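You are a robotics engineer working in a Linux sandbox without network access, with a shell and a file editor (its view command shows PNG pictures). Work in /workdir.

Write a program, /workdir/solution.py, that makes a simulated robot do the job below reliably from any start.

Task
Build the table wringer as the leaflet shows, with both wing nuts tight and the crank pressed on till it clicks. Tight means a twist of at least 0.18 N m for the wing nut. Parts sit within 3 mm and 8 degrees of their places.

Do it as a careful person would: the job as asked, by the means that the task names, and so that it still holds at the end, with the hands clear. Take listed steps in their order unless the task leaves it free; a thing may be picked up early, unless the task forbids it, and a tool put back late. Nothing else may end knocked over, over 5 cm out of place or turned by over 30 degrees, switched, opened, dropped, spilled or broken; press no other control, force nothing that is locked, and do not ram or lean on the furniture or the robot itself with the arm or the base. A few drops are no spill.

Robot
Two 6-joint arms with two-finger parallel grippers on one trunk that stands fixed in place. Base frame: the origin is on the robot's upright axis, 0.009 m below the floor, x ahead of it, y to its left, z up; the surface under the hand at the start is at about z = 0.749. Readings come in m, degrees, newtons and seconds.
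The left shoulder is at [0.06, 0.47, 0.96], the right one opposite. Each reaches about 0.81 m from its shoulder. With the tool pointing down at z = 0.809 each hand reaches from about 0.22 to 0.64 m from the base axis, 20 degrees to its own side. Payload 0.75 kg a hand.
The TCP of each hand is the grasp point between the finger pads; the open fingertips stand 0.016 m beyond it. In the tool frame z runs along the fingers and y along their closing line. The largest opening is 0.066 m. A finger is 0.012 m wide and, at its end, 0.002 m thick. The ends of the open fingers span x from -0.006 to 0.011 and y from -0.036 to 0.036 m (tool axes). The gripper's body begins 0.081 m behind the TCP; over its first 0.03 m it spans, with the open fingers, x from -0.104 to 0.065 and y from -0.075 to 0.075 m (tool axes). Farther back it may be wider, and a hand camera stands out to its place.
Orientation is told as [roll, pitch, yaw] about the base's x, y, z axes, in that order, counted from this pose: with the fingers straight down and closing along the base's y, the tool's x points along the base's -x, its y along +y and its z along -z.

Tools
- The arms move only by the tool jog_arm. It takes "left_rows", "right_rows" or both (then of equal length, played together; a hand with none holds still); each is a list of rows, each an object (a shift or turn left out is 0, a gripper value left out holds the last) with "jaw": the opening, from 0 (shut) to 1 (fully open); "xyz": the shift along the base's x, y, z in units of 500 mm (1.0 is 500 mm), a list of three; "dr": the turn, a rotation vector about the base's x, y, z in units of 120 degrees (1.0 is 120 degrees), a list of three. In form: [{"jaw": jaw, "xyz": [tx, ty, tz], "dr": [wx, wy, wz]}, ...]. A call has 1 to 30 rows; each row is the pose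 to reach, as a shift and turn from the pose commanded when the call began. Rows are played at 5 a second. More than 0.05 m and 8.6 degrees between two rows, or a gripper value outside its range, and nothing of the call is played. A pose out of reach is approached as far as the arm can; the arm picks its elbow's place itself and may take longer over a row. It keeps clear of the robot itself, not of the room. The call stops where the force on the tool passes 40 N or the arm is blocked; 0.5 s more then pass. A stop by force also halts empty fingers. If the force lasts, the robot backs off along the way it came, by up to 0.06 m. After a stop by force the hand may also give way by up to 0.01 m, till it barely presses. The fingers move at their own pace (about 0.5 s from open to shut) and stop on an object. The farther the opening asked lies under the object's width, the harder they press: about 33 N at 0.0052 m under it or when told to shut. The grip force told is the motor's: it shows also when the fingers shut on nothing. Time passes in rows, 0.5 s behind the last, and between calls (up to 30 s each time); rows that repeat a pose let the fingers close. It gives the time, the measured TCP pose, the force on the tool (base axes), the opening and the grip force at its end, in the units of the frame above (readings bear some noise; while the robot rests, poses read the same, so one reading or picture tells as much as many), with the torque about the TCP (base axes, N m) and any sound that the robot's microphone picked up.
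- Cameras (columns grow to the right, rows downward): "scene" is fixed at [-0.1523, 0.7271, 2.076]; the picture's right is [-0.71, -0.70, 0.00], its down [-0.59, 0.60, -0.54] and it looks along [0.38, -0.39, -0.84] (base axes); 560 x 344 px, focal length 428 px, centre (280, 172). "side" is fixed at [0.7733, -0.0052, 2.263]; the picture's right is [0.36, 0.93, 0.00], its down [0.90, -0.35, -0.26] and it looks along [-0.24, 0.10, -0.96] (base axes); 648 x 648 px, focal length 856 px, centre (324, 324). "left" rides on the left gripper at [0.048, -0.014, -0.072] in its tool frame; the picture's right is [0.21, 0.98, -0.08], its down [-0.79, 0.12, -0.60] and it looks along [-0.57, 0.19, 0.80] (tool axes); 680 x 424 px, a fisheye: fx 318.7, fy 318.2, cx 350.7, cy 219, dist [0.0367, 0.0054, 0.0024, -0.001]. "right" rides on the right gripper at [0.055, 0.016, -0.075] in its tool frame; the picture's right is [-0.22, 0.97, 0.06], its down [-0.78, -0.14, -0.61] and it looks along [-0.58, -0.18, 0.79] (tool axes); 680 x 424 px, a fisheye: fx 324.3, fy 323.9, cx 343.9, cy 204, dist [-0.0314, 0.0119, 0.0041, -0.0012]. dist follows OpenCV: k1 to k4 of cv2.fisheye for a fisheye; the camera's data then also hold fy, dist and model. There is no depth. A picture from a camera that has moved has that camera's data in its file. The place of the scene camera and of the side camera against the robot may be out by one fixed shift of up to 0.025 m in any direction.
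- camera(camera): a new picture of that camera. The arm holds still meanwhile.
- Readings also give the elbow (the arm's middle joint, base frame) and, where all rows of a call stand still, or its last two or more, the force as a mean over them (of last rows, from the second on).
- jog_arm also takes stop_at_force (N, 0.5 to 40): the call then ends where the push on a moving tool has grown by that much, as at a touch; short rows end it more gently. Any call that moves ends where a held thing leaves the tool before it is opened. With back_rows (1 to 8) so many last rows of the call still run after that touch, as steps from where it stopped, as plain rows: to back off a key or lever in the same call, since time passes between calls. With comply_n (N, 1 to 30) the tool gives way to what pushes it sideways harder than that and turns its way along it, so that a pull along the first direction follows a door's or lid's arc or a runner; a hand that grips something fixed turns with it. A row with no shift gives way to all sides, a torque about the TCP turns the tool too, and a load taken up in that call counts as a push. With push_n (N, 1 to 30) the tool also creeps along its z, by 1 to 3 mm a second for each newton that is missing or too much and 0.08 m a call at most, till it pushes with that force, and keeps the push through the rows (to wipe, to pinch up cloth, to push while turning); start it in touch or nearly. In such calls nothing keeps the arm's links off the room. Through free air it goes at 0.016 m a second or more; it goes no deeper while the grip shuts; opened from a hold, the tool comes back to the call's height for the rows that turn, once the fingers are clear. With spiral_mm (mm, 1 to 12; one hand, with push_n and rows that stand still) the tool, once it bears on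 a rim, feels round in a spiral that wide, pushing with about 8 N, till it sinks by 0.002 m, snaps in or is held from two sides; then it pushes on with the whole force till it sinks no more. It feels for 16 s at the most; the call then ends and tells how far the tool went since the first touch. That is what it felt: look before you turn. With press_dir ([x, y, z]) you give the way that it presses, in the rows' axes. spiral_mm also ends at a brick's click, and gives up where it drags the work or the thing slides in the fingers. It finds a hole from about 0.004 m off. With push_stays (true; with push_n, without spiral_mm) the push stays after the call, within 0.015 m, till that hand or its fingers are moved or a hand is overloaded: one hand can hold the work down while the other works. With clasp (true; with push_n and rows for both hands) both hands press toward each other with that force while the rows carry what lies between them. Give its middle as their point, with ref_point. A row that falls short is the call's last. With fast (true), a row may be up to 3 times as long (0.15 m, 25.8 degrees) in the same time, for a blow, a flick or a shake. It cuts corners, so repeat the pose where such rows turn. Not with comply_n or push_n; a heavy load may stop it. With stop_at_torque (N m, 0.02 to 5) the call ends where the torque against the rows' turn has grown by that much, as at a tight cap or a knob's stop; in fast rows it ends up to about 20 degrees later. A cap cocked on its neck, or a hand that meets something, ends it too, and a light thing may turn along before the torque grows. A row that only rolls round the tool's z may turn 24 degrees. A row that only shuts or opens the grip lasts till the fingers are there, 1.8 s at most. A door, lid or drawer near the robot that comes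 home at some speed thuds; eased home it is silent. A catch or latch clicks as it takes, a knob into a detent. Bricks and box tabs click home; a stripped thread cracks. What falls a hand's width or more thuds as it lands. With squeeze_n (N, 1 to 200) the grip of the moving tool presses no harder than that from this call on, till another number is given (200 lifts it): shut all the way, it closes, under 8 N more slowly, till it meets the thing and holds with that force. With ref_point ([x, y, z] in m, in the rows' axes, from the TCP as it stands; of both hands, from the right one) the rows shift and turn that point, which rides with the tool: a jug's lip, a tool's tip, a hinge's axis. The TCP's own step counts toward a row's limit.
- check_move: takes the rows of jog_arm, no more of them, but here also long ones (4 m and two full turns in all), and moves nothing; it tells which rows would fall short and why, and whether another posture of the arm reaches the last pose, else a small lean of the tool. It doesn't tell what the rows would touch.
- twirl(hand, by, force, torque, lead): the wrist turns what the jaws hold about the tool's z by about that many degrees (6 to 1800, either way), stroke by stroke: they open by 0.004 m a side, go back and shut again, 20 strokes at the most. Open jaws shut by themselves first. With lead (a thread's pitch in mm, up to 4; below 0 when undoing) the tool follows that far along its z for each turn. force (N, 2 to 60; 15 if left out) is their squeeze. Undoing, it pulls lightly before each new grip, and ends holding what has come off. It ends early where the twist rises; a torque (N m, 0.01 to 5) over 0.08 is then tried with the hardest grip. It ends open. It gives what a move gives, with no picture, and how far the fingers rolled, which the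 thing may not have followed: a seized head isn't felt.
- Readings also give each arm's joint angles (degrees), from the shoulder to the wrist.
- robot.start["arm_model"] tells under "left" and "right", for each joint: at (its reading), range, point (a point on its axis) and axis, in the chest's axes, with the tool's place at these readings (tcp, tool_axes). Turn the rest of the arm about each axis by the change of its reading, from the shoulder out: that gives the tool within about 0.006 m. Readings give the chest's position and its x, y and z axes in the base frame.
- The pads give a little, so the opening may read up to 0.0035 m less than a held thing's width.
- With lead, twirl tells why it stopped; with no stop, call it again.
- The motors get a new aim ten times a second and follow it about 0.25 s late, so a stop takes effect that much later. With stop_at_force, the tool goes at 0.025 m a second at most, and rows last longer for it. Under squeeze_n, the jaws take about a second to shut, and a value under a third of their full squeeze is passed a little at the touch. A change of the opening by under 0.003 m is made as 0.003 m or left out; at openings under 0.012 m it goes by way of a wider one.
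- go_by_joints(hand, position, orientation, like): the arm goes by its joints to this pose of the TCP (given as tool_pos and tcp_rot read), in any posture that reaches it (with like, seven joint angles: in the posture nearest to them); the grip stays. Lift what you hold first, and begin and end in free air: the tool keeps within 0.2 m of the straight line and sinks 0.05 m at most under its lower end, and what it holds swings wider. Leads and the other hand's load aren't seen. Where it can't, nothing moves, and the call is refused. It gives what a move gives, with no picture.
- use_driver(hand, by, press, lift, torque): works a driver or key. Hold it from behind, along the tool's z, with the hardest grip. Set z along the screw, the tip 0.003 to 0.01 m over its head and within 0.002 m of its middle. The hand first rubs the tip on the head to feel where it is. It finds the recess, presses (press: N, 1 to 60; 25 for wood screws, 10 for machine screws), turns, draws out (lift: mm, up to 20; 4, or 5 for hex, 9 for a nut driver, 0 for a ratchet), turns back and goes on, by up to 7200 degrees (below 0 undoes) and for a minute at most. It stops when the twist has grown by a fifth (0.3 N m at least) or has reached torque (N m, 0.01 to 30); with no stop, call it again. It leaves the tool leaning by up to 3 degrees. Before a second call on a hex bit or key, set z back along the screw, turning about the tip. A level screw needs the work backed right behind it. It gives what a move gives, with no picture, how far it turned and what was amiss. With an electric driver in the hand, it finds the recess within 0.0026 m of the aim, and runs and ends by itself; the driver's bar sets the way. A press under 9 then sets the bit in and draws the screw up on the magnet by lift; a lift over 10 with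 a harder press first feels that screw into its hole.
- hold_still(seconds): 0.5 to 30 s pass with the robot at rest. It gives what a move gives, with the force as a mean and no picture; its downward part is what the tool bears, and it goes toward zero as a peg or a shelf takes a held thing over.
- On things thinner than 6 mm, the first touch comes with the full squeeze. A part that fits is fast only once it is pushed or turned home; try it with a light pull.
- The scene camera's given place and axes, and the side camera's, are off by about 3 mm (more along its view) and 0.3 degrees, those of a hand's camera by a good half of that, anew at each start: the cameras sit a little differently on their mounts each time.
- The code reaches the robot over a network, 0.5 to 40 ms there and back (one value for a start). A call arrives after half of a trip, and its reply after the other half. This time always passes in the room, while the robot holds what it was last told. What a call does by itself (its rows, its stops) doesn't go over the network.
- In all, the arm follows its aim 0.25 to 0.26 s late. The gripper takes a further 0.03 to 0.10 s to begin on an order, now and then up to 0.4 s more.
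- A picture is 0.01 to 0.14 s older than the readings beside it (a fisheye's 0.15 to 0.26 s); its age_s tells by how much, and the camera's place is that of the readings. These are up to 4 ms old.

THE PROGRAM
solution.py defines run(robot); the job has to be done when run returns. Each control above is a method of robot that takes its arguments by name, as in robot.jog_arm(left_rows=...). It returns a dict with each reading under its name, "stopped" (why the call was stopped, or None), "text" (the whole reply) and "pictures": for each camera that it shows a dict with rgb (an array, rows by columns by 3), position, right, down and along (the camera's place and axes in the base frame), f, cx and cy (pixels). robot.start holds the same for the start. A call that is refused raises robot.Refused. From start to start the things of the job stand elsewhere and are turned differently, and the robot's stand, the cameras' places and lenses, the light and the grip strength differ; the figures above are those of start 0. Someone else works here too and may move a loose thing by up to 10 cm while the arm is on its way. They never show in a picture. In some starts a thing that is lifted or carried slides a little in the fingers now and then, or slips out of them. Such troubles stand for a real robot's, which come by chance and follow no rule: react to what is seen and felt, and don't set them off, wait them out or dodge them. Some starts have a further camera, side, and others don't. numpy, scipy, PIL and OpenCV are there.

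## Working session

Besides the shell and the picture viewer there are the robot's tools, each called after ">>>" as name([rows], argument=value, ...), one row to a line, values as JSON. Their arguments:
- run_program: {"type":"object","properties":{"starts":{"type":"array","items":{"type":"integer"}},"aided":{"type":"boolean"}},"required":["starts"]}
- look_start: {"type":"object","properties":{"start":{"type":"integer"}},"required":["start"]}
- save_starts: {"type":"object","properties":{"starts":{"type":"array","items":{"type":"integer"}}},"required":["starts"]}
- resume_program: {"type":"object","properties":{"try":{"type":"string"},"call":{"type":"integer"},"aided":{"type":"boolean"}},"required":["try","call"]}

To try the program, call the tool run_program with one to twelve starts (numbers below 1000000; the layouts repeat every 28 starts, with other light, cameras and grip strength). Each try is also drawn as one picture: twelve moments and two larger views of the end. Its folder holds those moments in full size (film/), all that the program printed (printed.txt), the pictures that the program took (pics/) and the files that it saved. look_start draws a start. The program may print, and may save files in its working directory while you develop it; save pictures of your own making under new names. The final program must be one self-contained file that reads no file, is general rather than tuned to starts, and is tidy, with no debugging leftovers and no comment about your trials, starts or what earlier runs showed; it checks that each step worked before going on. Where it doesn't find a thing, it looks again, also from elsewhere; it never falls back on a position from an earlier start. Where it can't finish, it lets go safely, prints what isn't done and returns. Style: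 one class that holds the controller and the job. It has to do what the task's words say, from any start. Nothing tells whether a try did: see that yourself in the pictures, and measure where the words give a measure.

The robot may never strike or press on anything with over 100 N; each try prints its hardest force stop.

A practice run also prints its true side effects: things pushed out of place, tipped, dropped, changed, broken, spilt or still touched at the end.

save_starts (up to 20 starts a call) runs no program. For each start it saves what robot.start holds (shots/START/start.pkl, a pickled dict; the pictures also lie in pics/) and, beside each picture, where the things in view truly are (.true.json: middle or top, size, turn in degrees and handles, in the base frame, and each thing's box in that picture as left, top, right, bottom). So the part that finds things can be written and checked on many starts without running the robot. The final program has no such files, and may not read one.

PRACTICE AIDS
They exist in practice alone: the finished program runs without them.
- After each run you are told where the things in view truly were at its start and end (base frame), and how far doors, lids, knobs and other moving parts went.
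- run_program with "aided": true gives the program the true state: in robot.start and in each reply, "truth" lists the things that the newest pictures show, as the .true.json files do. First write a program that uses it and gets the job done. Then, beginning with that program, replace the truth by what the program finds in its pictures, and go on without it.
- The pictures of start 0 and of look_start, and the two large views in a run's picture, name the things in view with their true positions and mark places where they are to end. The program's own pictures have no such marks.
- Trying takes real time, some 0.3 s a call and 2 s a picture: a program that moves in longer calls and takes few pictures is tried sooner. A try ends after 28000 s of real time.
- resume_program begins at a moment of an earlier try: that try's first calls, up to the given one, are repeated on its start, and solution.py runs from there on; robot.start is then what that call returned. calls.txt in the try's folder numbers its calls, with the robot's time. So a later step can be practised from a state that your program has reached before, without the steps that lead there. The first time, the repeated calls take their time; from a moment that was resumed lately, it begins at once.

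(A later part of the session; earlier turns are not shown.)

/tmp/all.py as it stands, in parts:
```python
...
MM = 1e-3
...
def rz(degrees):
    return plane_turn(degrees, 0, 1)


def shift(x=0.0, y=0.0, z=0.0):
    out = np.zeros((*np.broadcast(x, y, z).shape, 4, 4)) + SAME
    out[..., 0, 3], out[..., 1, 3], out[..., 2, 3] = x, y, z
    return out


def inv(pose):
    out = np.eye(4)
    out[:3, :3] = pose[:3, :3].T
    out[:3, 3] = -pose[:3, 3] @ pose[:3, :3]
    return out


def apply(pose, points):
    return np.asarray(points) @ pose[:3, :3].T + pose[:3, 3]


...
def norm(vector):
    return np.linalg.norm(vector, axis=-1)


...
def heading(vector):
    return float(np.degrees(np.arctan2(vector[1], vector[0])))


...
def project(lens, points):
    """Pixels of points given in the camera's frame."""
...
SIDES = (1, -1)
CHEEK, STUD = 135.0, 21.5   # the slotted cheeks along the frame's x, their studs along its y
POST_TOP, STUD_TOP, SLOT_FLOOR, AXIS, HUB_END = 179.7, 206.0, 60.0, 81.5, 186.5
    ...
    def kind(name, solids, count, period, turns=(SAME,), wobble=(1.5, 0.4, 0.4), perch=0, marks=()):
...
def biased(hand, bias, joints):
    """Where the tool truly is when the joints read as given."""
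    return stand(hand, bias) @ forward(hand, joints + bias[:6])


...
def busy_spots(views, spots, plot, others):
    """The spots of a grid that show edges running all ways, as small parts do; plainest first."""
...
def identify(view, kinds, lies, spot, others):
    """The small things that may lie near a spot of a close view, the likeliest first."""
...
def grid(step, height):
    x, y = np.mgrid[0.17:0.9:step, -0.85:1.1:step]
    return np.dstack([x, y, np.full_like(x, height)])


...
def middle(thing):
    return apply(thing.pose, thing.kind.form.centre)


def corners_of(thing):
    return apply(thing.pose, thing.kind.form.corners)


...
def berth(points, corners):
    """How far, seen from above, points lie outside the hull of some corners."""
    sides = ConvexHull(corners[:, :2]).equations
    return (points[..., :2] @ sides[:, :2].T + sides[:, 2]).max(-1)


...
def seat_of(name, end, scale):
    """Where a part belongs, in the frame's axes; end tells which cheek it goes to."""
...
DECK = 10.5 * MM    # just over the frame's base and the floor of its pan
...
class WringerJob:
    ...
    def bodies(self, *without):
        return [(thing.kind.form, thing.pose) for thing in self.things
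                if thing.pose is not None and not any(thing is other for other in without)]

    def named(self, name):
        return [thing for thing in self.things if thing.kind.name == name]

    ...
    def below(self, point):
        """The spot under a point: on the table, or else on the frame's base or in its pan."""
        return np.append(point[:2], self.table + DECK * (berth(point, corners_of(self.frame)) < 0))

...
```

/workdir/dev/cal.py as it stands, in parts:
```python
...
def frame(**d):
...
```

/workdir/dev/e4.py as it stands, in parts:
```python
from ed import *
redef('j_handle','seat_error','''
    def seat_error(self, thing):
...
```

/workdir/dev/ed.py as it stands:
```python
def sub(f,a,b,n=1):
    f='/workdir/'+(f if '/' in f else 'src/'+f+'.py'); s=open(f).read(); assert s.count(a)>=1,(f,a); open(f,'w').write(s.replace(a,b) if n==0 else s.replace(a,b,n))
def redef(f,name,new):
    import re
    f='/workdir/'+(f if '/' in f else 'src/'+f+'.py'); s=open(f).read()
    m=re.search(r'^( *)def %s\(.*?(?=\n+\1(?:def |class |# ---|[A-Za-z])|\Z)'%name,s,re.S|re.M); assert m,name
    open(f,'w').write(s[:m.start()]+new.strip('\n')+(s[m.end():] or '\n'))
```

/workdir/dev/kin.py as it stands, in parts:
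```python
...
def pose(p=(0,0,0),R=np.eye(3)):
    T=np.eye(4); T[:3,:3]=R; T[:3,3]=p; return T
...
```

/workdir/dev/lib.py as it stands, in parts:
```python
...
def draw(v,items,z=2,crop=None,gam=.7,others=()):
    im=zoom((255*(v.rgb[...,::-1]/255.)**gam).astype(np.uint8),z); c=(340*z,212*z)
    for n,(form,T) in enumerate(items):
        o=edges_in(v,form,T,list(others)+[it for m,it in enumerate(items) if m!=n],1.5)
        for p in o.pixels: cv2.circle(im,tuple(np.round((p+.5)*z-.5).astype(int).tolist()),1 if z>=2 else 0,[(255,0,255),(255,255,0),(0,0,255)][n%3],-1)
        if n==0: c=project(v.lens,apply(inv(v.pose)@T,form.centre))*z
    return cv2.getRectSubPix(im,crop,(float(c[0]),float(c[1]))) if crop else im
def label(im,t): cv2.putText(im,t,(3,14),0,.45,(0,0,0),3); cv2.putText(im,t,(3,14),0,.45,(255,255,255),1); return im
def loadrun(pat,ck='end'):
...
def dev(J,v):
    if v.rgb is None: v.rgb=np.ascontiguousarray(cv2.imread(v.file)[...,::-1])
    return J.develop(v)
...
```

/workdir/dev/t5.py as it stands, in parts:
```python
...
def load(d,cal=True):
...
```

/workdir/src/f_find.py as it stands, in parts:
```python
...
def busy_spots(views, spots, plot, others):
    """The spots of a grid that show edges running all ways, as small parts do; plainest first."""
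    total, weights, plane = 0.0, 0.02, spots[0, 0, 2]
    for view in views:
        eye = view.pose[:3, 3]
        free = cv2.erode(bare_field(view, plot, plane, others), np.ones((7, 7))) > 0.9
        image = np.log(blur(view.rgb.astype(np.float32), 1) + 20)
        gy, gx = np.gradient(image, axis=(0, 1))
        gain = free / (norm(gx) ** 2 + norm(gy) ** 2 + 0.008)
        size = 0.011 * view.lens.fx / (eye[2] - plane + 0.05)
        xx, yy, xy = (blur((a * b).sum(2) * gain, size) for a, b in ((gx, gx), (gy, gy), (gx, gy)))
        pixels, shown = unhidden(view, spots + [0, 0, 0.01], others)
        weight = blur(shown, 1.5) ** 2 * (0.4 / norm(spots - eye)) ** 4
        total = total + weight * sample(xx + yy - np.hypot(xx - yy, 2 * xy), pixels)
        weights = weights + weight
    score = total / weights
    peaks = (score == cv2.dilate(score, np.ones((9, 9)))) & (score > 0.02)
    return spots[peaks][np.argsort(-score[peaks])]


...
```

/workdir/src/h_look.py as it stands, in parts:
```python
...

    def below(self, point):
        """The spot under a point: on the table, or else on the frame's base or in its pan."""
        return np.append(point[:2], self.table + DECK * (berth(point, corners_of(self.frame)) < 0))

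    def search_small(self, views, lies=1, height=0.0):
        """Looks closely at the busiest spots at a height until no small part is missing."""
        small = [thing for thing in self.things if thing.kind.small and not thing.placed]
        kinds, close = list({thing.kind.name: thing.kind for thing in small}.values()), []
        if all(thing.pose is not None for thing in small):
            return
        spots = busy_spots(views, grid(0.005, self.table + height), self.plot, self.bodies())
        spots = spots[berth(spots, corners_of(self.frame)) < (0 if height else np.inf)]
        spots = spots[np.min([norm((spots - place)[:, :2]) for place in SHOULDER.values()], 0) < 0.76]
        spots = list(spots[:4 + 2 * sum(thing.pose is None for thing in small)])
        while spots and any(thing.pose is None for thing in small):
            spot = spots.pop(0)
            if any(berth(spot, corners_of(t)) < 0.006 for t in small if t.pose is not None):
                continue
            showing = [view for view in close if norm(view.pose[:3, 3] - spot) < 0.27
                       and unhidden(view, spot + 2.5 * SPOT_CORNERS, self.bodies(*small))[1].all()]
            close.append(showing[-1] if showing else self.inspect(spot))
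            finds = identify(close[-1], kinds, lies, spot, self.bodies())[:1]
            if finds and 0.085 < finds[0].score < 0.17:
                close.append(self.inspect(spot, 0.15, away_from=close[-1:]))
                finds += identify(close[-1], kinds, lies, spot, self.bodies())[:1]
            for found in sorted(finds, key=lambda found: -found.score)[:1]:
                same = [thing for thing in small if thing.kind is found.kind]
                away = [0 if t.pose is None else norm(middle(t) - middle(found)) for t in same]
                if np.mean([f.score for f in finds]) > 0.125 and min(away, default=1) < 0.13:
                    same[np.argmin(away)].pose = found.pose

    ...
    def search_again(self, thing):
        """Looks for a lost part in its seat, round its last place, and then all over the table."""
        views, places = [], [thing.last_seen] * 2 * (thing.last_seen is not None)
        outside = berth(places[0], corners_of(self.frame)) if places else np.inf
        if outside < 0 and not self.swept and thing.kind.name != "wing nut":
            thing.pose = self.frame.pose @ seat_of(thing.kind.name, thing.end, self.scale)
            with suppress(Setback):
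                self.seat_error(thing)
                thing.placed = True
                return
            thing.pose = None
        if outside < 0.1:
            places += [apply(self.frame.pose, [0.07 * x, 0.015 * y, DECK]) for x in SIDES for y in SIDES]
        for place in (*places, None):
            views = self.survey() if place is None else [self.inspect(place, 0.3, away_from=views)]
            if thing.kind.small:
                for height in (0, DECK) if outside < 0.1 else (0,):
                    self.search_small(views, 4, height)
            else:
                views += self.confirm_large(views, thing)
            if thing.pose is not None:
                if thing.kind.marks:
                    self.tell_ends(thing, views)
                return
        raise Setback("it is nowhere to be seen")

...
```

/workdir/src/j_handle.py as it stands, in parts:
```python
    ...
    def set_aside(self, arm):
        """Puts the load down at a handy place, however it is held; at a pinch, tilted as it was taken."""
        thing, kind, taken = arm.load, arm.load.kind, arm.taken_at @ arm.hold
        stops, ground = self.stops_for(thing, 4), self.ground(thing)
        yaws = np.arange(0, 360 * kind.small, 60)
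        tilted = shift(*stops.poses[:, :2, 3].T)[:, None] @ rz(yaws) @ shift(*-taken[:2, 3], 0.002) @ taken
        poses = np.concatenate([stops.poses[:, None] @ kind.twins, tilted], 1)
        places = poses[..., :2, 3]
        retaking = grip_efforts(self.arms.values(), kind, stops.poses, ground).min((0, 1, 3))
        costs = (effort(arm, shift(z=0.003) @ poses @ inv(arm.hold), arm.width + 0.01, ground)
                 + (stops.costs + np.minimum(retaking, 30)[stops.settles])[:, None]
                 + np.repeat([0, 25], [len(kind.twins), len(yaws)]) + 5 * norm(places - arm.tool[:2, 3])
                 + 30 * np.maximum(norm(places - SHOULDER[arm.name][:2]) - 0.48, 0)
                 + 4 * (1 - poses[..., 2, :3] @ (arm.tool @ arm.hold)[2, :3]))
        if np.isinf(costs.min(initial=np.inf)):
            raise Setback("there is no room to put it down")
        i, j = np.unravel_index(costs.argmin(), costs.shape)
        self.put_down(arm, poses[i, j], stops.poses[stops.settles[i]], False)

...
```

View /tmp/t.jpg

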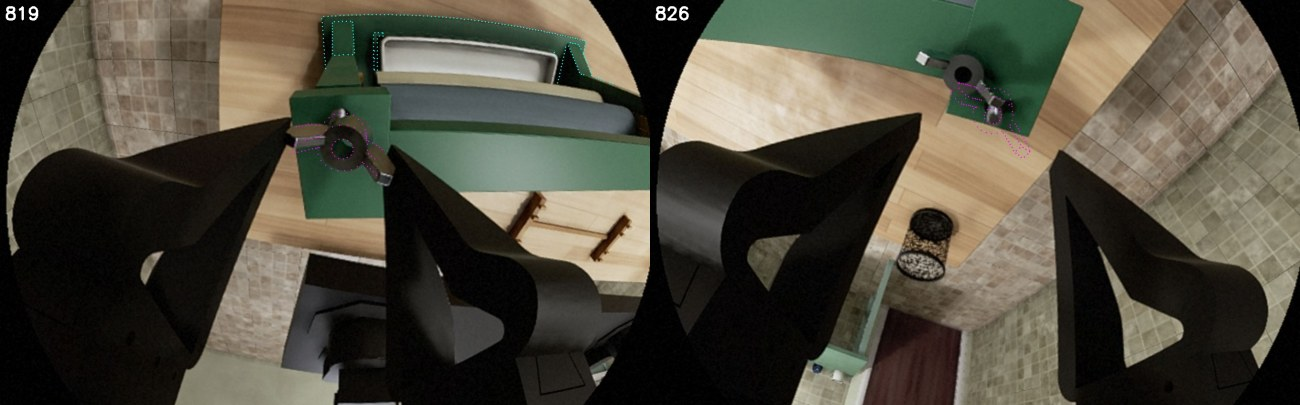

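```bash
cd /workdir/dev; cat > t90.py <<'E'
from lib import *
J,V,seen=loadrun('075_start261','end')
nut=[t for t in J.named('wing nut') if not t.seated][0]; nut.pose=None
bar=J.named('bar')[0]; top=corners_of(bar)[:,2].max(); print(top,J.table,nut.end)
head=apply(J.frame.pose,np.array([-CHEEK,0,POST_TOP+14])*J.scale*MM); print(head)
ims=[]
def test(v,head,others):
    dev(J,v); t=time.time()
    for dz in (0.0005,0.002):
        f=identify(v,[nut.kind],2,head+[0,0,dz],others)[:1]
        print(v.n,'d %.2f'%norm(v.pose[:3,3]-head),dz,[(round(x.score,3),(middle(x)*1e3).round(),round(x.pose[2,2],1)) for x in f],'%.1fs'%(time.time()-t))
    if f: ims.append(label(draw(v,[(nut.kind.form,f[0].pose)],2,(260,260)),'%d %.2f'%(v.n,f[0].score)))
k=0
for v in V:
    if v.n>=826 or 612<v.n<625:
        v.pose=biased(v.hand,J.arms[v.hand].bias,v.joints)@J.arms[v.hand].lens_shift@J.arms[v.hand].mount
        d=norm(v.pose[:3,3]-head); p=project(v.lens,apply(inv(v.pose),head))
        if d<0.3 and 100<p[0]<580 and 20<p[1]<260 and k<14: k+=1; test(v,head,J.bodies())
while len(ims)%5: ims.append(ims[0]*0)
cv2.imwrite('/tmp/t.jpg',np.vstack([np.hstack(ims[i:i+5]) for i in range(0,len(ims),5)]))
E
python t90.py
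```

```text
0.9550625788867164 0.7484127344758029 -1
[0.44 0.62 0.95]
624 d 0.17 0.0005 [(np.float64(0.081), array([434., 649., 966.]), np.float64(1.0))] 1.0s
624 d 0.17 0.002 [(np.float64(0.069), array([413., 666., 964.]), np.float64(-0.1))] 1.9s
826 d 0.13 0.0005 [(np.float64(0.046), array([439., 654., 963.]), np.float64(-0.1))] 1.2s
826 d 0.13 0.002 [(np.float64(0.189), array([455., 605., 967.]), np.float64(1.0))] 2.6s
906 d 0.28 0.0005 [(np.float64(0.096), array([415., 671., 963.]), np.float64(-0.1))] 0.7s
906 d 0.28 0.002 [(np.float64(0.181), array([455., 604., 968.]), np.float64(1.0))] 1.4s
973 d 0.28 0.0005 [(np.float64(0.082), array([420., 648., 963.]), np.float64(-0.1))] 0.7s
973 d 0.28 0.002 [(np.float64(0.178), array([455., 604., 967.]), np.float64(1.0))] 1.4s
1044 d 0.28 0.0005 [(np.float64(0.095), array([416., 676., 962.]), np.float64(-0.1))] 0.6s
1044 d 0.28 0.002 [(np.float64(0.185), array([455., 604., 967.]), np.float64(1.0))] 1.4s
1115 d 0.28 0.0005 [(np.float64(0.085), array([432., 657., 966.]), np.float64(1.0))] 0.7s
1115 d 0.28 0.002 [(np.float64(0.186), array([455., 605., 967.]), np.float64(1.0))] 1.4s
1205 d 0.28 0.0005 [(np.float64(0.097), array([423., 650., 963.]), np.float64(-0.1))] 0.7s
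1205 d 0.28 0.002 [(np.float64(0.182), array([455., 604., 967.]), np.float64(1.0))] 1.3s
1343 d 0.27 0.0005 [(np.float64(0.079), array([425., 654., 963.]), np.float64(-0.1))] 0.7s
1343 d 0.27 0.002 [(np.float64(0.185), array([455., 604., 967.]), np.float64(1.0))] 1.5s
1429 d 0.27 0.0005 [(np.float64(0.09), array([421., 651., 963.]), np.float64(-0.1))] 0.7s
1429 d 0.27 0.002 [(np.float64(0.189), array([455., 604., 968.]), np.float64(1.0))] 1.4s
1502 d 0.28 0.0005 [(np.float64(0.098), array([415., 674., 962.]), np.float64(-0.1))] 0.7s
1502 d 0.28 0.002 [(np.float64(0.174), array([455., 605., 967.]), np.float64(1.0))] 1.4s
1617 d 0.19 0.0005 [(np.float64(0.052), array([472., 587., 966.]), np.float64(1.0))] 0.9s
1617 d 0.19 0.002 [(np.float64(0.235), array([455., 605., 968.]), np.float64(1.0))] 1.7s
1629 d 0.27 0.0005 [(np.float64(0.097), array([426., 652., 963.]), np.float64(-0.1))] 0.7s
1629 d 0.27 0.002 [(np.float64(0.189), array([455., 605., 967.]), np.float64(1.0))] 1.3s
1691 d 0.19 0.0005 [(np.float64(0.045), array([467., 594., 966.]), np.float64(1.0))] 0.9s
1691 d 0.19 0.002 [(np.float64(0.225), array([455., 605., 968.]), np.float64(1.0))] 1.6s
1703 d 0.27 0.0005 [(np.float64(0.092), array([398., 671., 963.]), np.float64(-0.1))] 0.7s
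1703 d 0.27 0.002 [(np.float64(0.184), array([455., 604., 968.]), np.float64(1.0))] 1.3s
```

```bash
cd /workdir/dev; cat > t91.py <<'E'
from lib import *
J,V,seen=loadrun('075_start261','end')
nut=[t for t in J.named('wing nut') if not t.seated][0]; nut.pose=None
bar=J.named('bar')[0]; top=corners_of(bar)[:,2].max()+.002
for v in V:
    if v.n in (826,906,973,1617,1629,1691) or 826<v.n<860:
        dev(J,v); s=busy_spots([v],grid(.005,top),J.plot,J.bodies()); s=s[berth(s,corners_of(bar))<0]
        print(v.n,'%.2f'%norm(v.pose[:3,3]-[.455,.604,.967]),(s[:6,:2]*1e3).round().tolist())
E
python t91.py
```

```text
826 0.11 [[455.0, 605.0], [485.0, 550.0]]
830 0.16 []
832 0.18 []
834 0.16 []
836 0.25 []
838 0.26 []Traceback (most recent call last):
  File "/workdir/dev/t91.py", line 7, in <module>
    dev(J,v); s=busy_spots([v],grid(.005,top),J.plot,J.bodies()); s=s[berth(s,corners_of(bar))<0]
                ~~~~~~~~~~^^^^^^^^^^^^^^^^^^^^^^^^^^^^^^^^^^^^^^
  File "/tmp/all.py", line 1072, in busy_spots
    xx, yy, xy = (blur((a * b).sum(2) * gain, size) for a, b in ((gx, gx), (gy, gy), (gx, gy)))
    ^^^^^^^^^^
  File "/tmp/all.py", line 1072, in <genexpr>
    xx, yy, xy = (blur((a * b).sum(2) * gain, size) for a, b in ((gx, gx), (gy, gy), (gx, gy)))
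                  ~~~~^^^^^^^^^^^^^^^^^^^^^^^^^^^^^
  File "/tmp/all.py", line 695, in blur
    return cv2.GaussianBlur(image, (0, 0), width)
           ~~~~~~~~~~~~~~~~^^^^^^^^^^^^^^^^^^^^^^
cv2.error: OpenCV(4.12.0) /io/opencv/modules/imgproc/src/smooth.dispatch.cpp:293: error: (-215:Assertion failed) ksize.width > 0 && ksize.width % 2 == 1 && ksize.height > 0 && ksize.height % 2 == 1 in function 'createGaussianKernels'
```

```bash
cd /workdir/dev; python - <<'E'
from ed import *
sub('f_find',"size = 0.011 * view.lens.fx / (eye[2] - plane + 0.05)","size = 0.011 * view.lens.fx / (abs(eye[2] - plane) + 0.05)")
redef('h_look','below','''    def below(self, point):
        """The spot under a point: on the table, on the frame's base, in its pan or on the fitted bar."""
        bar = self.named("bar")[0]
        if bar.seated and point[2] > middle(bar)[2] and berth(point, corners_of(bar)) < 0:
            return np.append(point[:2], corners_of(bar)[:, 2].max() + 2 * MM)
        return np.append(point[:2], self.table + DECK * (berth(point, corners_of(self.frame)) < 0))
''')
sub('h_look','''        spots = spots[berth(spots, corners_of(self.frame)) < (0 if height else np.inf)]
''','''        support = self.frame if height < 0.1 else self.named("bar")[0]
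        spots = spots[berth(spots, corners_of(support)) < (0 if height else np.inf)]
''')
sub('h_look','''        if outside < 0.1:
            places += [apply(self.frame.pose, [0.07 * x, 0.015 * y, DECK]) for x in SIDES for y in SIDES]
''','''        heights = [0]
        if outside < 0.1:
            places += [apply(self.frame.pose, [0.07 * x, 0.015 * y, DECK]) for x in SIDES for y in SIDES]
            heights.append(DECK)
        if thing.kind.name == "wing nut" and self.named("bar")[0].seated:   # it may have stayed on the bar
            stud = self.below((self.frame.pose @ seat_of("wing nut", thing.end, self.scale))[:3, 3])
            places, heights = [stud, *places], [stud[2] - self.table, *heights]
''')
sub('h_look',"for height in (0, DECK) if outside < 0.1 else (0,):","for height in heights:")
sub('j_handle','''        tilted = shift(*stops.poses[:, :2, 3].T)[:, None] @ rz(yaws) @ shift(*-taken[:2, 3], 0.002) @ taken
''','''        taken = shift(*[0, 0, self.table + 0.002] - self.below(apply(taken, kind.form.centre))) @ taken
        tilted = shift(*stops.poses[:, :2, 3].T)[:, None] @ rz(yaws) @ shift(*-taken[:2, 3]) @ taken
''')
E
sed -n '/def set_aside/,/def let_down/p' ../src/j_handle.py; python t91.py; cat xr.py
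```

```text
    def set_aside(self, arm):
        """Puts the load down at a handy place, however it is held; at a pinch, tilted as it was taken."""
        thing, kind, taken = arm.load, arm.load.kind, arm.taken_at @ arm.hold
        stops, ground = self.stops_for(thing, 4), self.ground(thing)
        yaws = np.arange(0, 360 * kind.small, 60)
        taken = shift(*[0, 0, self.table + 0.002] - self.below(apply(taken, kind.form.centre))) @ taken
        tilted = shift(*stops.poses[:, :2, 3].T)[:, None] @ rz(yaws) @ shift(*-taken[:2, 3]) @ taken
        poses = np.concatenate([stops.poses[:, None] @ kind.twins, tilted], 1)
        places = poses[..., :2, 3]
        retaking = grip_efforts(self.arms.values(), kind, stops.poses, ground).min((0, 1, 3))
        costs = (effort(arm, shift(z=0.003) @ poses @ inv(arm.hold), arm.width + 0.01, ground)
                 + (stops.costs + np.minimum(retaking, 30)[stops.settles])[:, None]
                 + np.repeat([0, 25], [len(kind.twins), len(yaws)]) + 5 * norm(places - arm.tool[:2, 3])
                 + 30 * np.maximum(norm(places - SHOULDER[arm.name][:2]) - 0.48, 0)
                 + 4 * (1 - poses[..., 2, :3] @ (arm.tool @ arm.hold)[2, :3]))
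        if np.isinf(costs.min(initial=np.inf)):
            raise Setback("there is no room to put it down")
        i, j = np.unravel_index(costs.argmin(), costs.shape)
        self.put_down(arm, poses[i, j], stops.poses[stops.settles[i]], False)

    def let_down(self, arm):
826 0.11 [[455.0, 605.0], [485.0, 550.0]]
830 0.16 []
832 0.18 []
834 0.16 []
836 0.25 []
838 0.26 []
840 0.28 []
842 0.19 []
844 0.20 []
846 0.28 []
848 0.15 []
850 0.12 [[455.0, 610.0]]
852 0.20 []
854 0.21 []
856 0.13 []
858 0.23 []
906 0.26 [[455.0, 600.0], [535.0, 380.0]]
973 0.26 [[455.0, 600.0], [535.0, 380.0]]
1617 0.18 [[455.0, 600.0], [455.0, 635.0], [500.0, 535.0]]
1629 0.26 [[455.0, 600.0], [535.0, 380.0]]
1691 0.18 [[455.0, 605.0], [500.0, 535.0]]
def main(J):
    steps=[(n,e) for n in STAGES for e in SIDES[:J.kinds[n].count] if not any(t.seated and t.end==e for t in J.named(n))][:STEPS]
    if not J.named('pan')[0].seated and not getattr(J,'studied',0) and TOW: J.persist(J.draw_frame_near); J.persist(J.study_frame)
    for n,e in steps: J.trace('step',None,None,(n,0,n,e)); J.persist(J.fit_part,n,e)
    log('DONE'); J.park()
```

```bash
cd /workdir/dev; python - <<'E'
from ed import *
sub('j_handle','''        taken = shift(*[0, 0, self.table + 0.002] - self.below(apply(taken, kind.form.centre))) @ taken
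        tilted = shift(*stops.poses[:, :2, 3].T)[:, None] @ rz(yaws) @ shift(*-taken[:2, 3]) @ taken
''','''        rise = self.table + 0.002 - self.below(apply(taken, kind.form.centre))[2]
        tilted = shift(*stops.poses[:, :2, 3].T)[:, None] @ rz(yaws) @ shift(*-taken[:2, 3], rise) @ taken
''')
E
cat ../runs/0[67]*/out.txt | grep -o " nut wing s[0-9]*" | grep -o "[0-9]*$" | sort -n | uniq -c | awk '{printf "%s:%s ",$2,$1}'; echo; sed -n '/def search_again/,/def lose/p' ../src/h_look.py
```

```text
    def search_again(self, thing):
        """Looks for a lost part in its seat, round its last place, and then all over the table."""
        views, places = [], [thing.last_seen] * 2 * (thing.last_seen is not None)
        outside = berth(places[0], corners_of(self.frame)) if places else np.inf
        if outside < 0 and not self.swept and thing.kind.name != "wing nut":
            thing.pose = self.frame.pose @ seat_of(thing.kind.name, thing.end, self.scale)
            with suppress(Setback):
                self.seat_error(thing)
                thing.placed = True
                return
            thing.pose = None
        heights = [0]
        if outside < 0.1:
            places += [apply(self.frame.pose, [0.07 * x, 0.015 * y, DECK]) for x in SIDES for y in SIDES]
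            heights.append(DECK)
        if thing.kind.name == "wing nut" and self.named("bar")[0].seated:   # it may have stayed on the bar
            stud = self.below((self.frame.pose @ seat_of("wing nut", thing.end, self.scale))[:3, 3])
            places, heights = [stud, *places], [stud[2] - self.table, *heights]
        for place in (*places, None):
            views = self.survey() if place is None else [self.inspect(place, 0.3, away_from=views)]
            if thing.kind.small:
                for height in heights:
                    self.search_small(views, 4, height)
            else:
                views += self.confirm_large(views, thing)
            if thing.pose is not None:
                if thing.kind.marks:
                    self.tell_ends(thing, views)
                return
        raise Setback("it is nowhere to be seen")

    def lose(self, thing):
```

```bash
cd /workdir/dev; cat ../runs/0[67]*/out.txt | grep -E " nut wing +s[0-9]+" | grep -oE " s[0-9]+" | tr -d ' s' | sort -n | uniq -c | awk '{printf "%s:%s ",$2,$1}'; echo; grep -E " nut wing +s(1[0-9]|2[0-5]) " ../runs/0[67]*/out.txt | cut -c1-120
```

```text
8:2 9:1 11:1 28:1 31:1 33:1 35:1 36:4 37:4 38:7 39:12 40:11 41:15 42:21 43:19 44:13 45:10 46:6 47:2 48:4 49:2 50:1 
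../runs/066_start117/out.txt: 638  966   nut wing  s11 w12 n96 [  3.2  -1.7  -1.9  -0.   -0.  -13.6] 
```

```bash
cd /workdir/dev; ./rs 1 0 075_start261/end; cat >> ../solution.py <<'E'
CAP=2300
def fixup(J):
    for t in J.named('wing nut'):
        if not t.seated: t.failures=3
E
```

```text
runs/075_start261/ck_end_1816.pkl
```

>>> resume_program(try="075_start261", call=1816, aided=true)

```text
start 261: the program ran to its end; ended at 3089 s after 239 calls; force stops 0; side effects: none; picture: runs/076_start261/film.png
truly, at the start (base frame, m): green wringer frame middle [0.53, -0.019, 0.858], turned -72.0 degrees; white drip pan middle [0.511, 0.291, 0.758], turned 62.0 degrees; wooden bearing block middle [0.292, -0.316, 0.759], turned 88.0 degrees; wooden bearing block middle [0.339, 0.52, 0.759], turned -94.0 degrees; brass pressure block middle [0.322, -0.403, 0.773], turned -134.0 degrees; brass pressure block middle [0.626, -0.267, 0.773], turned -107.0 degrees; red rubber buffer middle [0.231, 0.563, 0.758], turned -106.0 degrees; red rubber buffer middle [0.306, -0.167, 0.758], turned 141.0 degrees; cream drive roller middle [0.369, 0.101, 0.776], turned 5.0 degrees; grey top roller middle [0.292, 0.108, 0.776], turned -175.0 degrees; green top bar middle [0.458, 0.445, 0.756], turned 15.0 degrees; wing nut middle [0.306, -0.109, 0.756], turned -177.0 degrees; wing nut middle [0.34, -0.202, 0.756], turned -73.0 degrees; green wringer crank middle [0.487, -0.282, 0.762], turned 11.0 degrees; wooden roller rest middle [0.331, 0.111, 0.763], turned -85.0 degrees
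truly, at the end (base frame, m): green wringer frame middle [0.489, 0.477, 0.858], turned -73.0 degrees; white drip pan middle [0.491, 0.476, 0.766], turned -73.0 degrees; wooden bearing block middle [0.448, 0.615, 0.823], turned 107.0 degrees; wooden bearing block middle [0.531, 0.338, 0.823], turned 107.0 degrees; brass pressure block middle [0.448, 0.615, 0.905], turned -73.0 degrees; brass pressure block middle [0.532, 0.338, 0.905], turned 107.0 degrees; red rubber buffer middle [0.532, 0.339, 0.929], turned 98.0 degrees; red rubber buffer middle [0.449, 0.614, 0.929], turned -96.0 degrees; cream drive roller middle [0.494, 0.464, 0.835], turned 17.0 degrees; grey top roller middle [0.488, 0.477, 0.878], turned -163.0 degrees; green top bar middle [0.488, 0.476, 0.948], turned -73.0 degrees; wing nut middle [0.553, 0.345, 0.967], turned -39.0 degrees; wing nut middle [0.469, 0.622, 0.967], turned -91.0 degrees; green wringer crank middle [0.487, -0.282, 0.762], turned 11.0 degrees
```

```bash
cd /workdir/dev; ./lo 076_start261 1816 2300 'frame|twist|boss|lineup' | cut -c1-150 | head -70
```

```text
1816 2678 resumed /workdir/runs/075_start261/ck_end_1816.pkl
1816 2678 == checkpoint wing-1 cpu 1
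1822 2686 LEG wing left cost 3.0 at [453.9 605 968.2] tilt 1 seat
1824 2690 lying wing s41 w41 n97 [1.2 -0.9 0 -1.6 -0.6 1.7] 
1826 2692 lying wing s39 w38 n111 [-0.1 0 -0.6 0 -0.7 -0.1] 
1827 2694 grasp wing [0.2 0.2 1.2 0.1 0.3 0.1] 
1830 2696 load wing s55 w54 n90 [0.6 -0.1 -1.1 -0.4 0.8 0 ] dw -1.6
1832 2702 load wing s44 w44 n90 [0 0 0.1 -0.3 -1 0 ] dw -1.6
1835 2704 load wing s47 w48 n88 [0 0 0 0 0.1 0.1] dw -1.6
1836 2707 lower 5 wing [-2.5 2.2 5.1 0.6 0.2 0.2] 
1837 2710 lower 5 wing [-3.8 3.3 5.4 1 0.2 0.3] 
1838 2712 lower 5 wing [1.5 4.4 10.5 1.3 0.1 -0.1] 
1839 2715 lower 5 wing [1.6 2.7 10.9 1.4 0 -0.3] 
1840 2717 lower 5 wing [0.3 2.2 11.2 1.2 -0.1 -0.3] 
1841 2720 lower 5 wing [2.4 1.8 10.9 1.2 -0.1 -0.2] 
1842 2722 lower 5 wing [2.5 2.5 10.8 1.2 -0.3 -0.2] 
1843 2725 lower 5 wing [4.9 4.1 9.7 1.7 -0.4 -0.6] 
1844 2727 lower 5 wing [3 3.5 5.6 1.1 -0.1 -0.4] 
1847 2734 load wing s12 w12 n95 [-4.1 0.1 -2.3 0 1.1 -0.1] dw -1.6
1847 2734 SETBACK it has slipped in the fingers [start_nut>check_load>see_load]
Setback: it has slipped in the fingers.
1853 2748 down wing [0.3 0.5 -1.5 0.3 0 0 ] 
1855 2750 LEG wing left cost 0.2 at [305.5 676.6 760 ] tilt 0 seat
1857 2752 lying wing s37 w38 n58 [7.8 13.8 8.9 87.3 -41.2 -3.5] 
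1857 2752 SETBACK it has moved [fit_part>advance>grasp]
Setback: it has moved.
1859 2755 LEG wing left cost 12.3 at [308 680.3 756.9] tilt 32 [338.6 109.2 750.7]
1861 2762 lying wing s39 w40 n69 [-1.6 -3.6 -0.4 -0.3 0.3 -2.5] 
1863 2764 lying wing s39 w39 n69 [-0.2 -0.1 -0.1 -0.7 -2.6 0.7] 
1864 2765 grasp wing [0 -0.2 0.3 -0.2 0.2 -0.3] 
1867 2768 load wing s36 w37 n51 [2.3 0.2 -0.1 0.2 -3.5 0 ] dw -1.6
1869 2775 load wing s49 w51 n49 [0.2 -0.2 0.6 0.3 2.6 -0.8] dw -1.6
1872 2778 down wing [2.2 -3.5 3.3 -1.2 -0.3 0.2] 
1874 2781 LEG wing left cost 0.0 at [338.6 109.2 760 ] tilt 0 seat
1876 2785 lying wing s28 w28 n97 [6.8 -2.9 -0.1 1.7 2.7 13.6] 
1878 2788 lying wing s24 w21 n113 [-1.5 0.6 0.2 1.5 5.7 -0.2] 
1880 2791 grasp wing [0 0.9 -1.1 0.1 0.2 0 ] 
1883 2794 load wing s13 w11 n83 [-0.5 0.2 -0.2 0 -2.8 0.1] dw -4.0
1885 2800 load wing s16 w12 n81 [-0.4 -0.1 0.9 -0.2 -2.4 0.1] dw -4.0
1887 2801 load wing s16 w13 n84 [-0.4 0.1 0.5 0 -1.7 -0.2] dw -4.0
1888 2804 lower 5 wing [2.6 1.4 7.4 1.2 -0.4 -0.3] 
1889 2807 lower 5 wing [3.6 0.5 7 1.1 -0.2 -0.3] 
1890 2809 lower 5 wing [2.3 -2.5 3.5 0.4 -0.2 -0.3] 
1893 2816 load wing s9 w9 n84 [-1.5 0.4 -1.9 0.1 -0.8 -0.4] dw -4.0
1893 2816 SETBACK it has slipped in the fingers [start_nut>check_load>see_load]
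Setback: it has slipped in the fingers.
1899 2830 down wing [-0.4 0 -1.8 0 0.2 -0.1] 
1901 2832 LEG wing left cost 0.2 at [305.5 676.6 760 ] tilt 0 seat
1903 2834 lying wing s41 w35 n65 [-9.1 6.8 9.2 99.1 -1.5 29 ] 
1903 2834 SETBACK it has moved [fit_part>advance>grasp]
Setback: it has moved.
1905 2837 LEG wing left cost 12.9 at [300.1 672.6 756.8] tilt 19 [404.2 191.3 757.9]
1907 2842 lying wing s31 w31 n95 [0.8 -3.2 -0.5 -1.2 -3.2 -3.2] 
1909 2844 lying wing s31 w32 n108 [0.1 -0.3 -0.7 -1.5 -1.6 -0.2] 
1910 2846 grasp wing [0.1 0.6 0.5 0.1 -0.1 0.2] 
1913 2849 load wing s42 w43 n92 [0.6 -0.4 -1.5 -0.7 -1.9 -0.3] dw -1.6
1915 2855 load wing s44 w43 n91 [0 0.1 -0.6 -0.1 -1.5 -0.8] dw -1.6
1917 2858 down wing [-0.1 1.1 -0.4 0.2 0 0.3] 
1919 2860 LEG wing left cost 7.6 at [394.9 184.6 756.9] tilt 43 [287.8 75.7 749.7]
1921 2866 lying wing s45 w41 n105 [1.1 1 -1.7 -1.7 3.8 1.2] 
1923 2868 lying wing s43 w36 n118 [0.8 0.6 -0.7 -1.5 1 -0.4] 
1925 2870 grasp wing [0.9 0.5 0.5 0 -0.1 0.1] 
1928 2873 load wing s47 w41 n91 [0.8 -0.1 -1.4 0 -0.9 -0.2] dw -1.6
1930 2877 load wing s56 w53 n93 [0 0 0.1 0.1 0.1 0.2] dw -1.6
1932 2880 down wing [0.4 -0.4 -1.3 -0.1 -0.1 0 ] 
1934 2882 LEG wing left cost 0.0 at [287.8 75.7 760 ] tilt 0 seat
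1936 2885 lying wing s44 w44 n97 [0.8 -1.6 -0.2 0 -0.2 0.3] 
1938 2887 lying wing s43 w40 n119 [-0.4 -0.4 -0.4 0.3 0.1 -0.1] 
1939 2888 grasp wing [0.6 -0.7 -0.6 0.3 -0.2 0 ] 
1942 2891 load wing s50 w44 n89 [0.4 0 0 0 -0.3 0.1] dw -1.6
```

```bash
cd /workdir/dev; ./lo 076_start261 1830 1848 'twist|boss|lower' | cut -c1-150 ; ./lo 076_start261 1942 2300 'twist|boss' | cut -c1-150 | head -50; ./nz 076_start261 1832 1847 wing | grep -v "\[55" | head -20
```

```text
1830 2696 load wing s55 w54 n90 [0.6 -0.1 -1.1 -0.4 0.8 0 ] dw -1.6
1832 2702 load wing s44 w44 n90 [0 0 0.1 -0.3 -1 0 ] dw -1.6
1832 2702 frame frame s46 w44 n320 [0.2 1.5 -1.1 0.6 -0.8 -0.1] 
1832 2702 lineup wing [1.5 2.8 12.9 -1.9 -0.2 0 ] 
1835 2704 load wing s47 w48 n88 [0 0 0 0 0.1 0.1] dw -1.6
1835 2704 frame frame s43 w41 n316 [-0.8 0.9 -1.4 0.5 -0.5 0 ] 
1835 2704 lineup wing [-1.2 -1.2 1.1 0.2 -0.2 0 ] 
1847 2734 load wing s12 w12 n95 [-4.1 0.1 -2.3 0 1.1 -0.1] dw -1.6
1847 2734 SETBACK it has slipped in the fingers [start_nut>check_load>see_load]
Setback: it has slipped in the fingers.
Setback: it has moved.
Setback: it has slipped in the fingers.
Setback: it has moved.
Setback: it has slipped in the fingers.
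Setback: it has moved.
Setback: it has slipped in the fingers.
Setback: it has moved.
1942 2891 load wing s50 w44 n89 [0.4 0 0 0 -0.3 0.1] dw -1.6
1944 2897 load wing s45 w43 n89 [-0.1 0 0.1 0 0.2 0.2] dw -1.6
1944 2897 frame frame s53 w50 n423 [-1 0.9 -1.3 0.4 -0.4 0 ] 
1944 2897 lineup wing [-1.2 3.5 13.3 -0.2 -0.6 0 ] 
1946 2899 load wing s43 w42 n92 [0 0 0 0.1 0 0 ] dw -1.6
1946 2899 frame frame s48 w43 n425 [-1.2 0.5 -0.9 0.3 -0.4 0 ] 
1946 2899 lineup wing [0.8 -0.2 0.5 -0.1 -0.4 0 ] 
1947 2901 lower 5 wing [-0.6 1.5 10.2 1.2 0.3 0.2] 
1948 2904 lower 5 wing [0.1 -0.3 10.3 1 0.5 0.2] 
1949 2906 lower 5 wing [0.6 0.7 10.2 1 0.4 0 ] 
1950 2909 lower 5 wing [0.8 0.5 10.1 1 0.4 -0.3] 
1951 2911 lower 5 wing [0.7 0.7 10.5 0.8 0.4 -0.1] 
1952 2914 lower 5 wing [0 1.3 10.3 1 0.4 0.1] 
1953 2916 lower 5 wing [-0.3 0.3 10.2 1 0.4 0.3] 
1954 2919 lower 5 wing [-0.2 0.1 9.9 1.4 0.4 0.3] 
1955 2922 lower 5 wing [0 0.3 9.9 1 0.4 0.1] 
1958 2928 load wing s54 w53 n91 [0 -0.1 2 0.2 -2.1 0.3] dw -1.6
1958 2928 frame frame s49 w35 n246 [-0.8 -1 0.4 0.2 -0.3 0.1] 
1958 2928 pulltest 2.6 wing [-2.6 1.9 -4.1 -0.8 -0.4 0 ] 
1963 2936 frame frame s68 w67 n60 [-0.2 -0.4 -0.2 0 0 0 ] 
1963 2936 nut wing s38 w38 n110 [0.7 2.2 2.5 0 0 50.9] 
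2054 3087 DONE
2055 3089 == checkpoint end cpu 27
1832 [471 619 997] yaw 172.0 tilt 1 foot 29
1833 [466 620 983] yaw 172.0 tilt 2 foot 16
1834 [467 620 985] yaw 172.0 tilt 2 foot 17
1836 [469 622 974] yaw 172.0 tilt 0 foot 7
1837 [470 621 974] yaw 173.0 tilt 1 foot 6
1838 [472 616 980] yaw 173.0 tilt 8 foot 11
1839 [468 617 980] yaw 172.0 tilt 8 foot 12
1840 [466 619 981] yaw 172.0 tilt 8 foot 12
1841 [465 616 981] yaw 173.0 tilt 12 foot 12
1842 [467 615 981] yaw 173.0 tilt 18 foot 11
1843 [469 614 981] yaw 174.0 tilt 30 foot 11
1844 [468 618 979] yaw 176.0 tilt 58 foot 9
1845 [466 616 975] yaw -133.0 tilt 71 foot 7
1846 [467 616 983] yaw -134.0 tilt 72 foot 16
```

```bash
cd /workdir/dev; cat nz; cat > t92.py <<'E'
import pickle,glob,re,numpy as np,sys
from lib import *
rows=[]
for d in sorted(glob.glob('/workdir/runs/0[67]*')):
    if d<'/workdir/runs/066' or not os.path.exists(d+'/views.pkl'): continue
    V,seen=pickle.load(open(d+'/views.pkl','rb')); S=dict(seen)
    c=pickle.load(open(sorted(glob.glob(d+'/ck_end*'))[-1],'rb')); k=c['scale']; F=c['frame'].pose
    f=[o for _,x in seen for o in x if 'frame' in o['name']]
    seq=[]; last=0
    for l in open(d+'/out.txt'):
        m=re.match(r'\s*(\d+)\s+\d+\s+lower \d+ wing\s+\[(.*)\]',l)
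        if m:
            n=int(m[1]); off=np.array(m[2].split(),float)
            fo=[o for a,x in seen if a<=n for o in x if 'frame' in o['name']][-1]
            FT=shift(*fo['centre'][:2],fo['foot_top_z'][0])@rz(heading(F[:3,0]))
            nuts=[o for o in S.get(n,[]) if 'nut' in o['name'] and o['centre'][2]>.9]
            if not nuts: continue
            o=max(nuts,key=lambda o:o['centre'][2]); p=apply(inv(FT),np.array(o['centre']))*1e3
            lat=np.hypot(abs(p[0])-135*k,p[1]-21.5*k)
            seq.append('%.1f(%.0f,%d)'%(off[2],lat,o['tilt']))
        elif seq and ('pulltest' in l or 'SETBACK' in l):
            print(d[14:],' '.join(seq),'|',' '.join(l.split()[2:5])[:30]); seq=[]
        if 'does not catch' in l and 'SETBACK' in l: print('      no catch')
E
python t92.py > /tmp/o.txt; grep -c . /tmp/o.txt; awk '{ if (NF>6 || /no catch/) print }' /tmp/o.txt | cut -c1-170; echo; awk 'NF==6{printf "%s ",$2}' /tmp/o.txt
```

```text
#!/usr/bin/env python3
# nz RUN from to : true nut poses over seat, when they change
import sys,pickle,numpy as np
sys.path.insert(0,'/workdir/dev')
from lib import *
class U(pickle.Unpickler):
    def find_class(s,m,n): return Record if n in('Record','SimpleNamespace') else super().find_class(m,n)
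V,S=U(open('/workdir/runs/%s/views.pkl'%sys.argv[1],'rb')).load(); a,b=map(int,sys.argv[2:4]); nm=sys.argv[4] if len(sys.argv)>4 else 'nut'; last=[]; bar=None
for n,T in S:
    for o in T:
        if 'top bar' in o['name']: bar=o['foot_top_z'][1]
    if not a<=n<=b: continue
    for o in T:
        if nm in o['name']:
            k=(tuple(o['centre']),o['yaw'],o['tilt'])
            if k not in last: print(n,(np.array(o['centre'])*1e3).astype(int),'yaw',o['yaw'],'tilt',o['tilt'],'foot %.0f'%((o['foot_top_z'][0]-bar)*1e3)); last.append(k)
113
066_start115 4.8(3,1) 5.7(5,0) 5.8(6,0) 4.2(3,0) | pulltest 4.3 wing
066_start117 6.1(1,0) 6.1(1,0) 6.3(1,2) 6.2(1,0) 6.3(2,0) 6.5(2,2) 6.4(2,2) 6.3(2,2) | pulltest 2.4 wing
066_start117 6.9(8,20) 3.5(5,22) | pulltest 12.2 wing
      no catch
066_start125 4.6(5,0) 5.3(5,3) 9.0(5,3) 6.5(5,0) 5.6(5,0) 6.0(6,5) 5.5(5,0) 5.9(5,0) | pulltest 8.2 wing
066_start130 6.4(2,2) 3.0(1,0) | pulltest 6.8 wing
066_start134 9.6(2,3) 9.5(2,7) 9.6(1,9) 9.7(2,9) 10.1(4,9) 9.8(3,9) 9.1(2,12) 9.3(3,13) | pulltest 5.9 wing
      no catch
066_start136 8.1(4,2) 8.4(4,2) 8.1(5,1) 8.0(6,1) 7.8(6,1) 7.8(6,1) 7.8(3,0) 2.6(1,0) | pulltest 3.4 wing
067_start141 7.0(5,13) 3.8(3,26) | pulltest 12.3 wing
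      no catch
067_start141 5.3(4,14) 1.4(4,23) | pulltest 10.7 wing
      no catch
067_start141 7.1(4,5) 2.9(1,6) | pulltest 5.9 wing
067_start148 8.0(4,3) 2.9(1,5) | pulltest 2.7 wing
070_start170 8.5(4,1) 4.0(1,0) | pulltest 2.0 wing
070_start173 9.7(1,0) 9.0(1,2) 8.7(2,3) 8.5(4,3) 8.6(6,4) 8.6(5,4) 8.5(4,4) 8.2(3,5) 8.2(2,5) | pulltest 10.3 wing
      no catch
070_start173 4.5(2,0) 10.0(3,2) 3.6(2,0) | pulltest 3.8 wing
070_start177 5.4(2,14) 4.5(5,26) 4.7(4,26) 4.4(4,26) | SETBACK it has
070_start177 11.4(2,2) 10.9(2,2) 11.4(1,2) 11.0(2,1) 11.0(2,1) 9.3(2,2) 5.7(3,5) 5.5(3,0) 5.6(3,0) | pulltest 3.9 wing
070_start190 11.0(3,5) 4.5(1,0) 4.3(1,0) | pulltest 5.2 wing
070_start190 9.8(3,6) 10.5(2,6) 10.2(1,7) 4.3(2,0) | pulltest 5.0 wing
071_start203 6.4(1,1) 7.6(3,1) 7.5(2,1) 7.6(4,1) 7.6(3,1) 3.8(1,4) | pulltest 4.2 wing
071_start209 9.0(4,1) 7.4(1,2) 2.1(2,0) | pulltest 4.1 wing
071_start213 7.8(3,5) 3.8(2,0) | pulltest 1.8 wing
071_start216 4.5(3,0) 4.9(4,0) 4.9(4,0) 4.7(4,3) 4.2(3,0) | pulltest 1.4 wing
072_start210 9.3(3,3) 9.5(2,4) 9.6(1,3) 7.6(1,3) 3.3(2,0) | pulltest 4.6 wing
072_start217 5.1(1,6) 1.7(1,0) | pulltest 3.4 wing
      no catch
072_start219 6.3(4,2) 4.9(1,2) 6.5(6,2) 6.3(5,2) 4.8(2,1) 1.1(1,4) | pulltest 11.7 wing
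      no catch
072_start221 5.1(3,0) 5.1(3,0) 9.9(1,0) 9.8(3,0) 9.9(3,0) 9.8(4,1) 9.7(4,1) 4.8(3,0) 9.8(1,1) | pulltest 3.6 wing
072_start221 5.0(4,0) 5.2(5,2) 5.2(5,2) 5.2(5,2) 5.2(5,1) 5.2(4,1) 5.0(4,1) 5.0(4,0) 5.1(4,0) | pulltest 4.1 wing
072_start222 11.0(1,1) 11.2(2,2) 11.3(2,2) 11.1(3,2) 11.3(3,2) 10.8(2,2) 7.0(1,6) 7.3(1,6) 7.9(1,6) | pulltest 0.8 wing
072_start222 6.3(1,0) 6.9(1,2) 7.2(1,0) 7.6(1,1) 8.1(1,0) 8.2(1,1) 8.4(1,1) 8.4(1,5) 8.2(1,0) | pulltest 4.4 wing
074_start239 5.2(5,19) 8.4(2,24) 1.7(6,26) | pulltest 12.9 wing
      no catch
074_start248 6.9(2,11) -0.6(1,7) | pulltest 5.6 wing
074_start251 6.4(2,9) 5.4(1,8) 7.6(3,5) 7.7(3,5) 7.6(3,5) 2.3(1,6) | pulltest 3.6 wing
075_start253 8.4(2,2) 8.3(2,2) 7.9(4,2) 8.2(3,0) 8.1(2,0) 2.4(1,0) | pulltest 0.6 wing
075_start256 8.3(2,6) 2.4(2,0) | pulltest 4.4 wing
      no catch
075_start261 4.8(2,0) 10.6(4,1) 5.0(2,0) 5.5(2,0) 5.9(2,1) 6.3(2,4) 11.7(6,2) 6.0(2,0) 6.4(2,0) | pulltest 4.1 wing
075_start270 5.8(0,1) 9.0(2,1) 8.9(2,0) 9.0(2,0) 9.3(3,0) 9.9(2,0) 4.5(1,4) | pulltest 7.0 wing
076_start261 5.1(2,0) 5.4(2,1) 10.5(6,8) 10.9(3,8) 11.2(2,8) 10.9(5,12) 10.8(6,18) 9.7(7,30) 5.6(2,58) | SETBACK it has
076_start261 7.4(8,25) 7.0(7,26) 3.5(6,27) | SETBACK it has
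076_start261 10.2(1,0) 10.3(4,1) 10.2(3,1) 10.1(3,1) 10.5(3,1) 10.3(3,1) 10.2(4,1) 9.9(4,1) 9.9(4,1) | pulltest 2.6 wing

0.5(1,6) 2.7(8,34) 3.9(3,0) 4.4(6,5) 2.0(1,0) 4.1(1,0) 3.4(1,4) 4.1(5,9) 3.5(1,0) 2.6(1,0) 3.3(1,0) 2.2(2,0) 2.8(1,0) 4.2(1,0) 2.9(2,0) 3.2(2,0) 3.3(0,6) 2.8(0,0) 4.4(1,0) 3.0(1,0) 2.0(1,0) 3.7(2,0) 4.4(2,0) 2.5(2,0) 2.5(1,0) 3.6(3,0) 2.7(2,0) 2.2(1,0) 0.6(1,0) 0.9(0,0) 3.6(2,0) 4.2(1,6) 2.3(2,4) 2.9(2,0) 4.1(1,0) 2.2(5,27) 3.8(1,0) 3.6(1,0) 2.7(2,0) 1.4(1,0) 1.4(1,0) 2.6(1,0) 0.6(1,2) 3.4(1,0) 3.1(1,0) 3.8(2,0) 3.7(1,6) 2.6(1,0) 1.9(1,6) 1.8(1,0) 1.7(1,0) 3.4(1,0) 2.3(3,6) -0.2(1,0) 0.3(1,1) 2.4(1,0) 2.2(1,0) 3.8(1,0) 3.3(2,0) 3.6(2,0) 3.7(2,7) 2.7(2,6) 2.8(1,0) 1.4(1,0) 4.0(1,0) 
```

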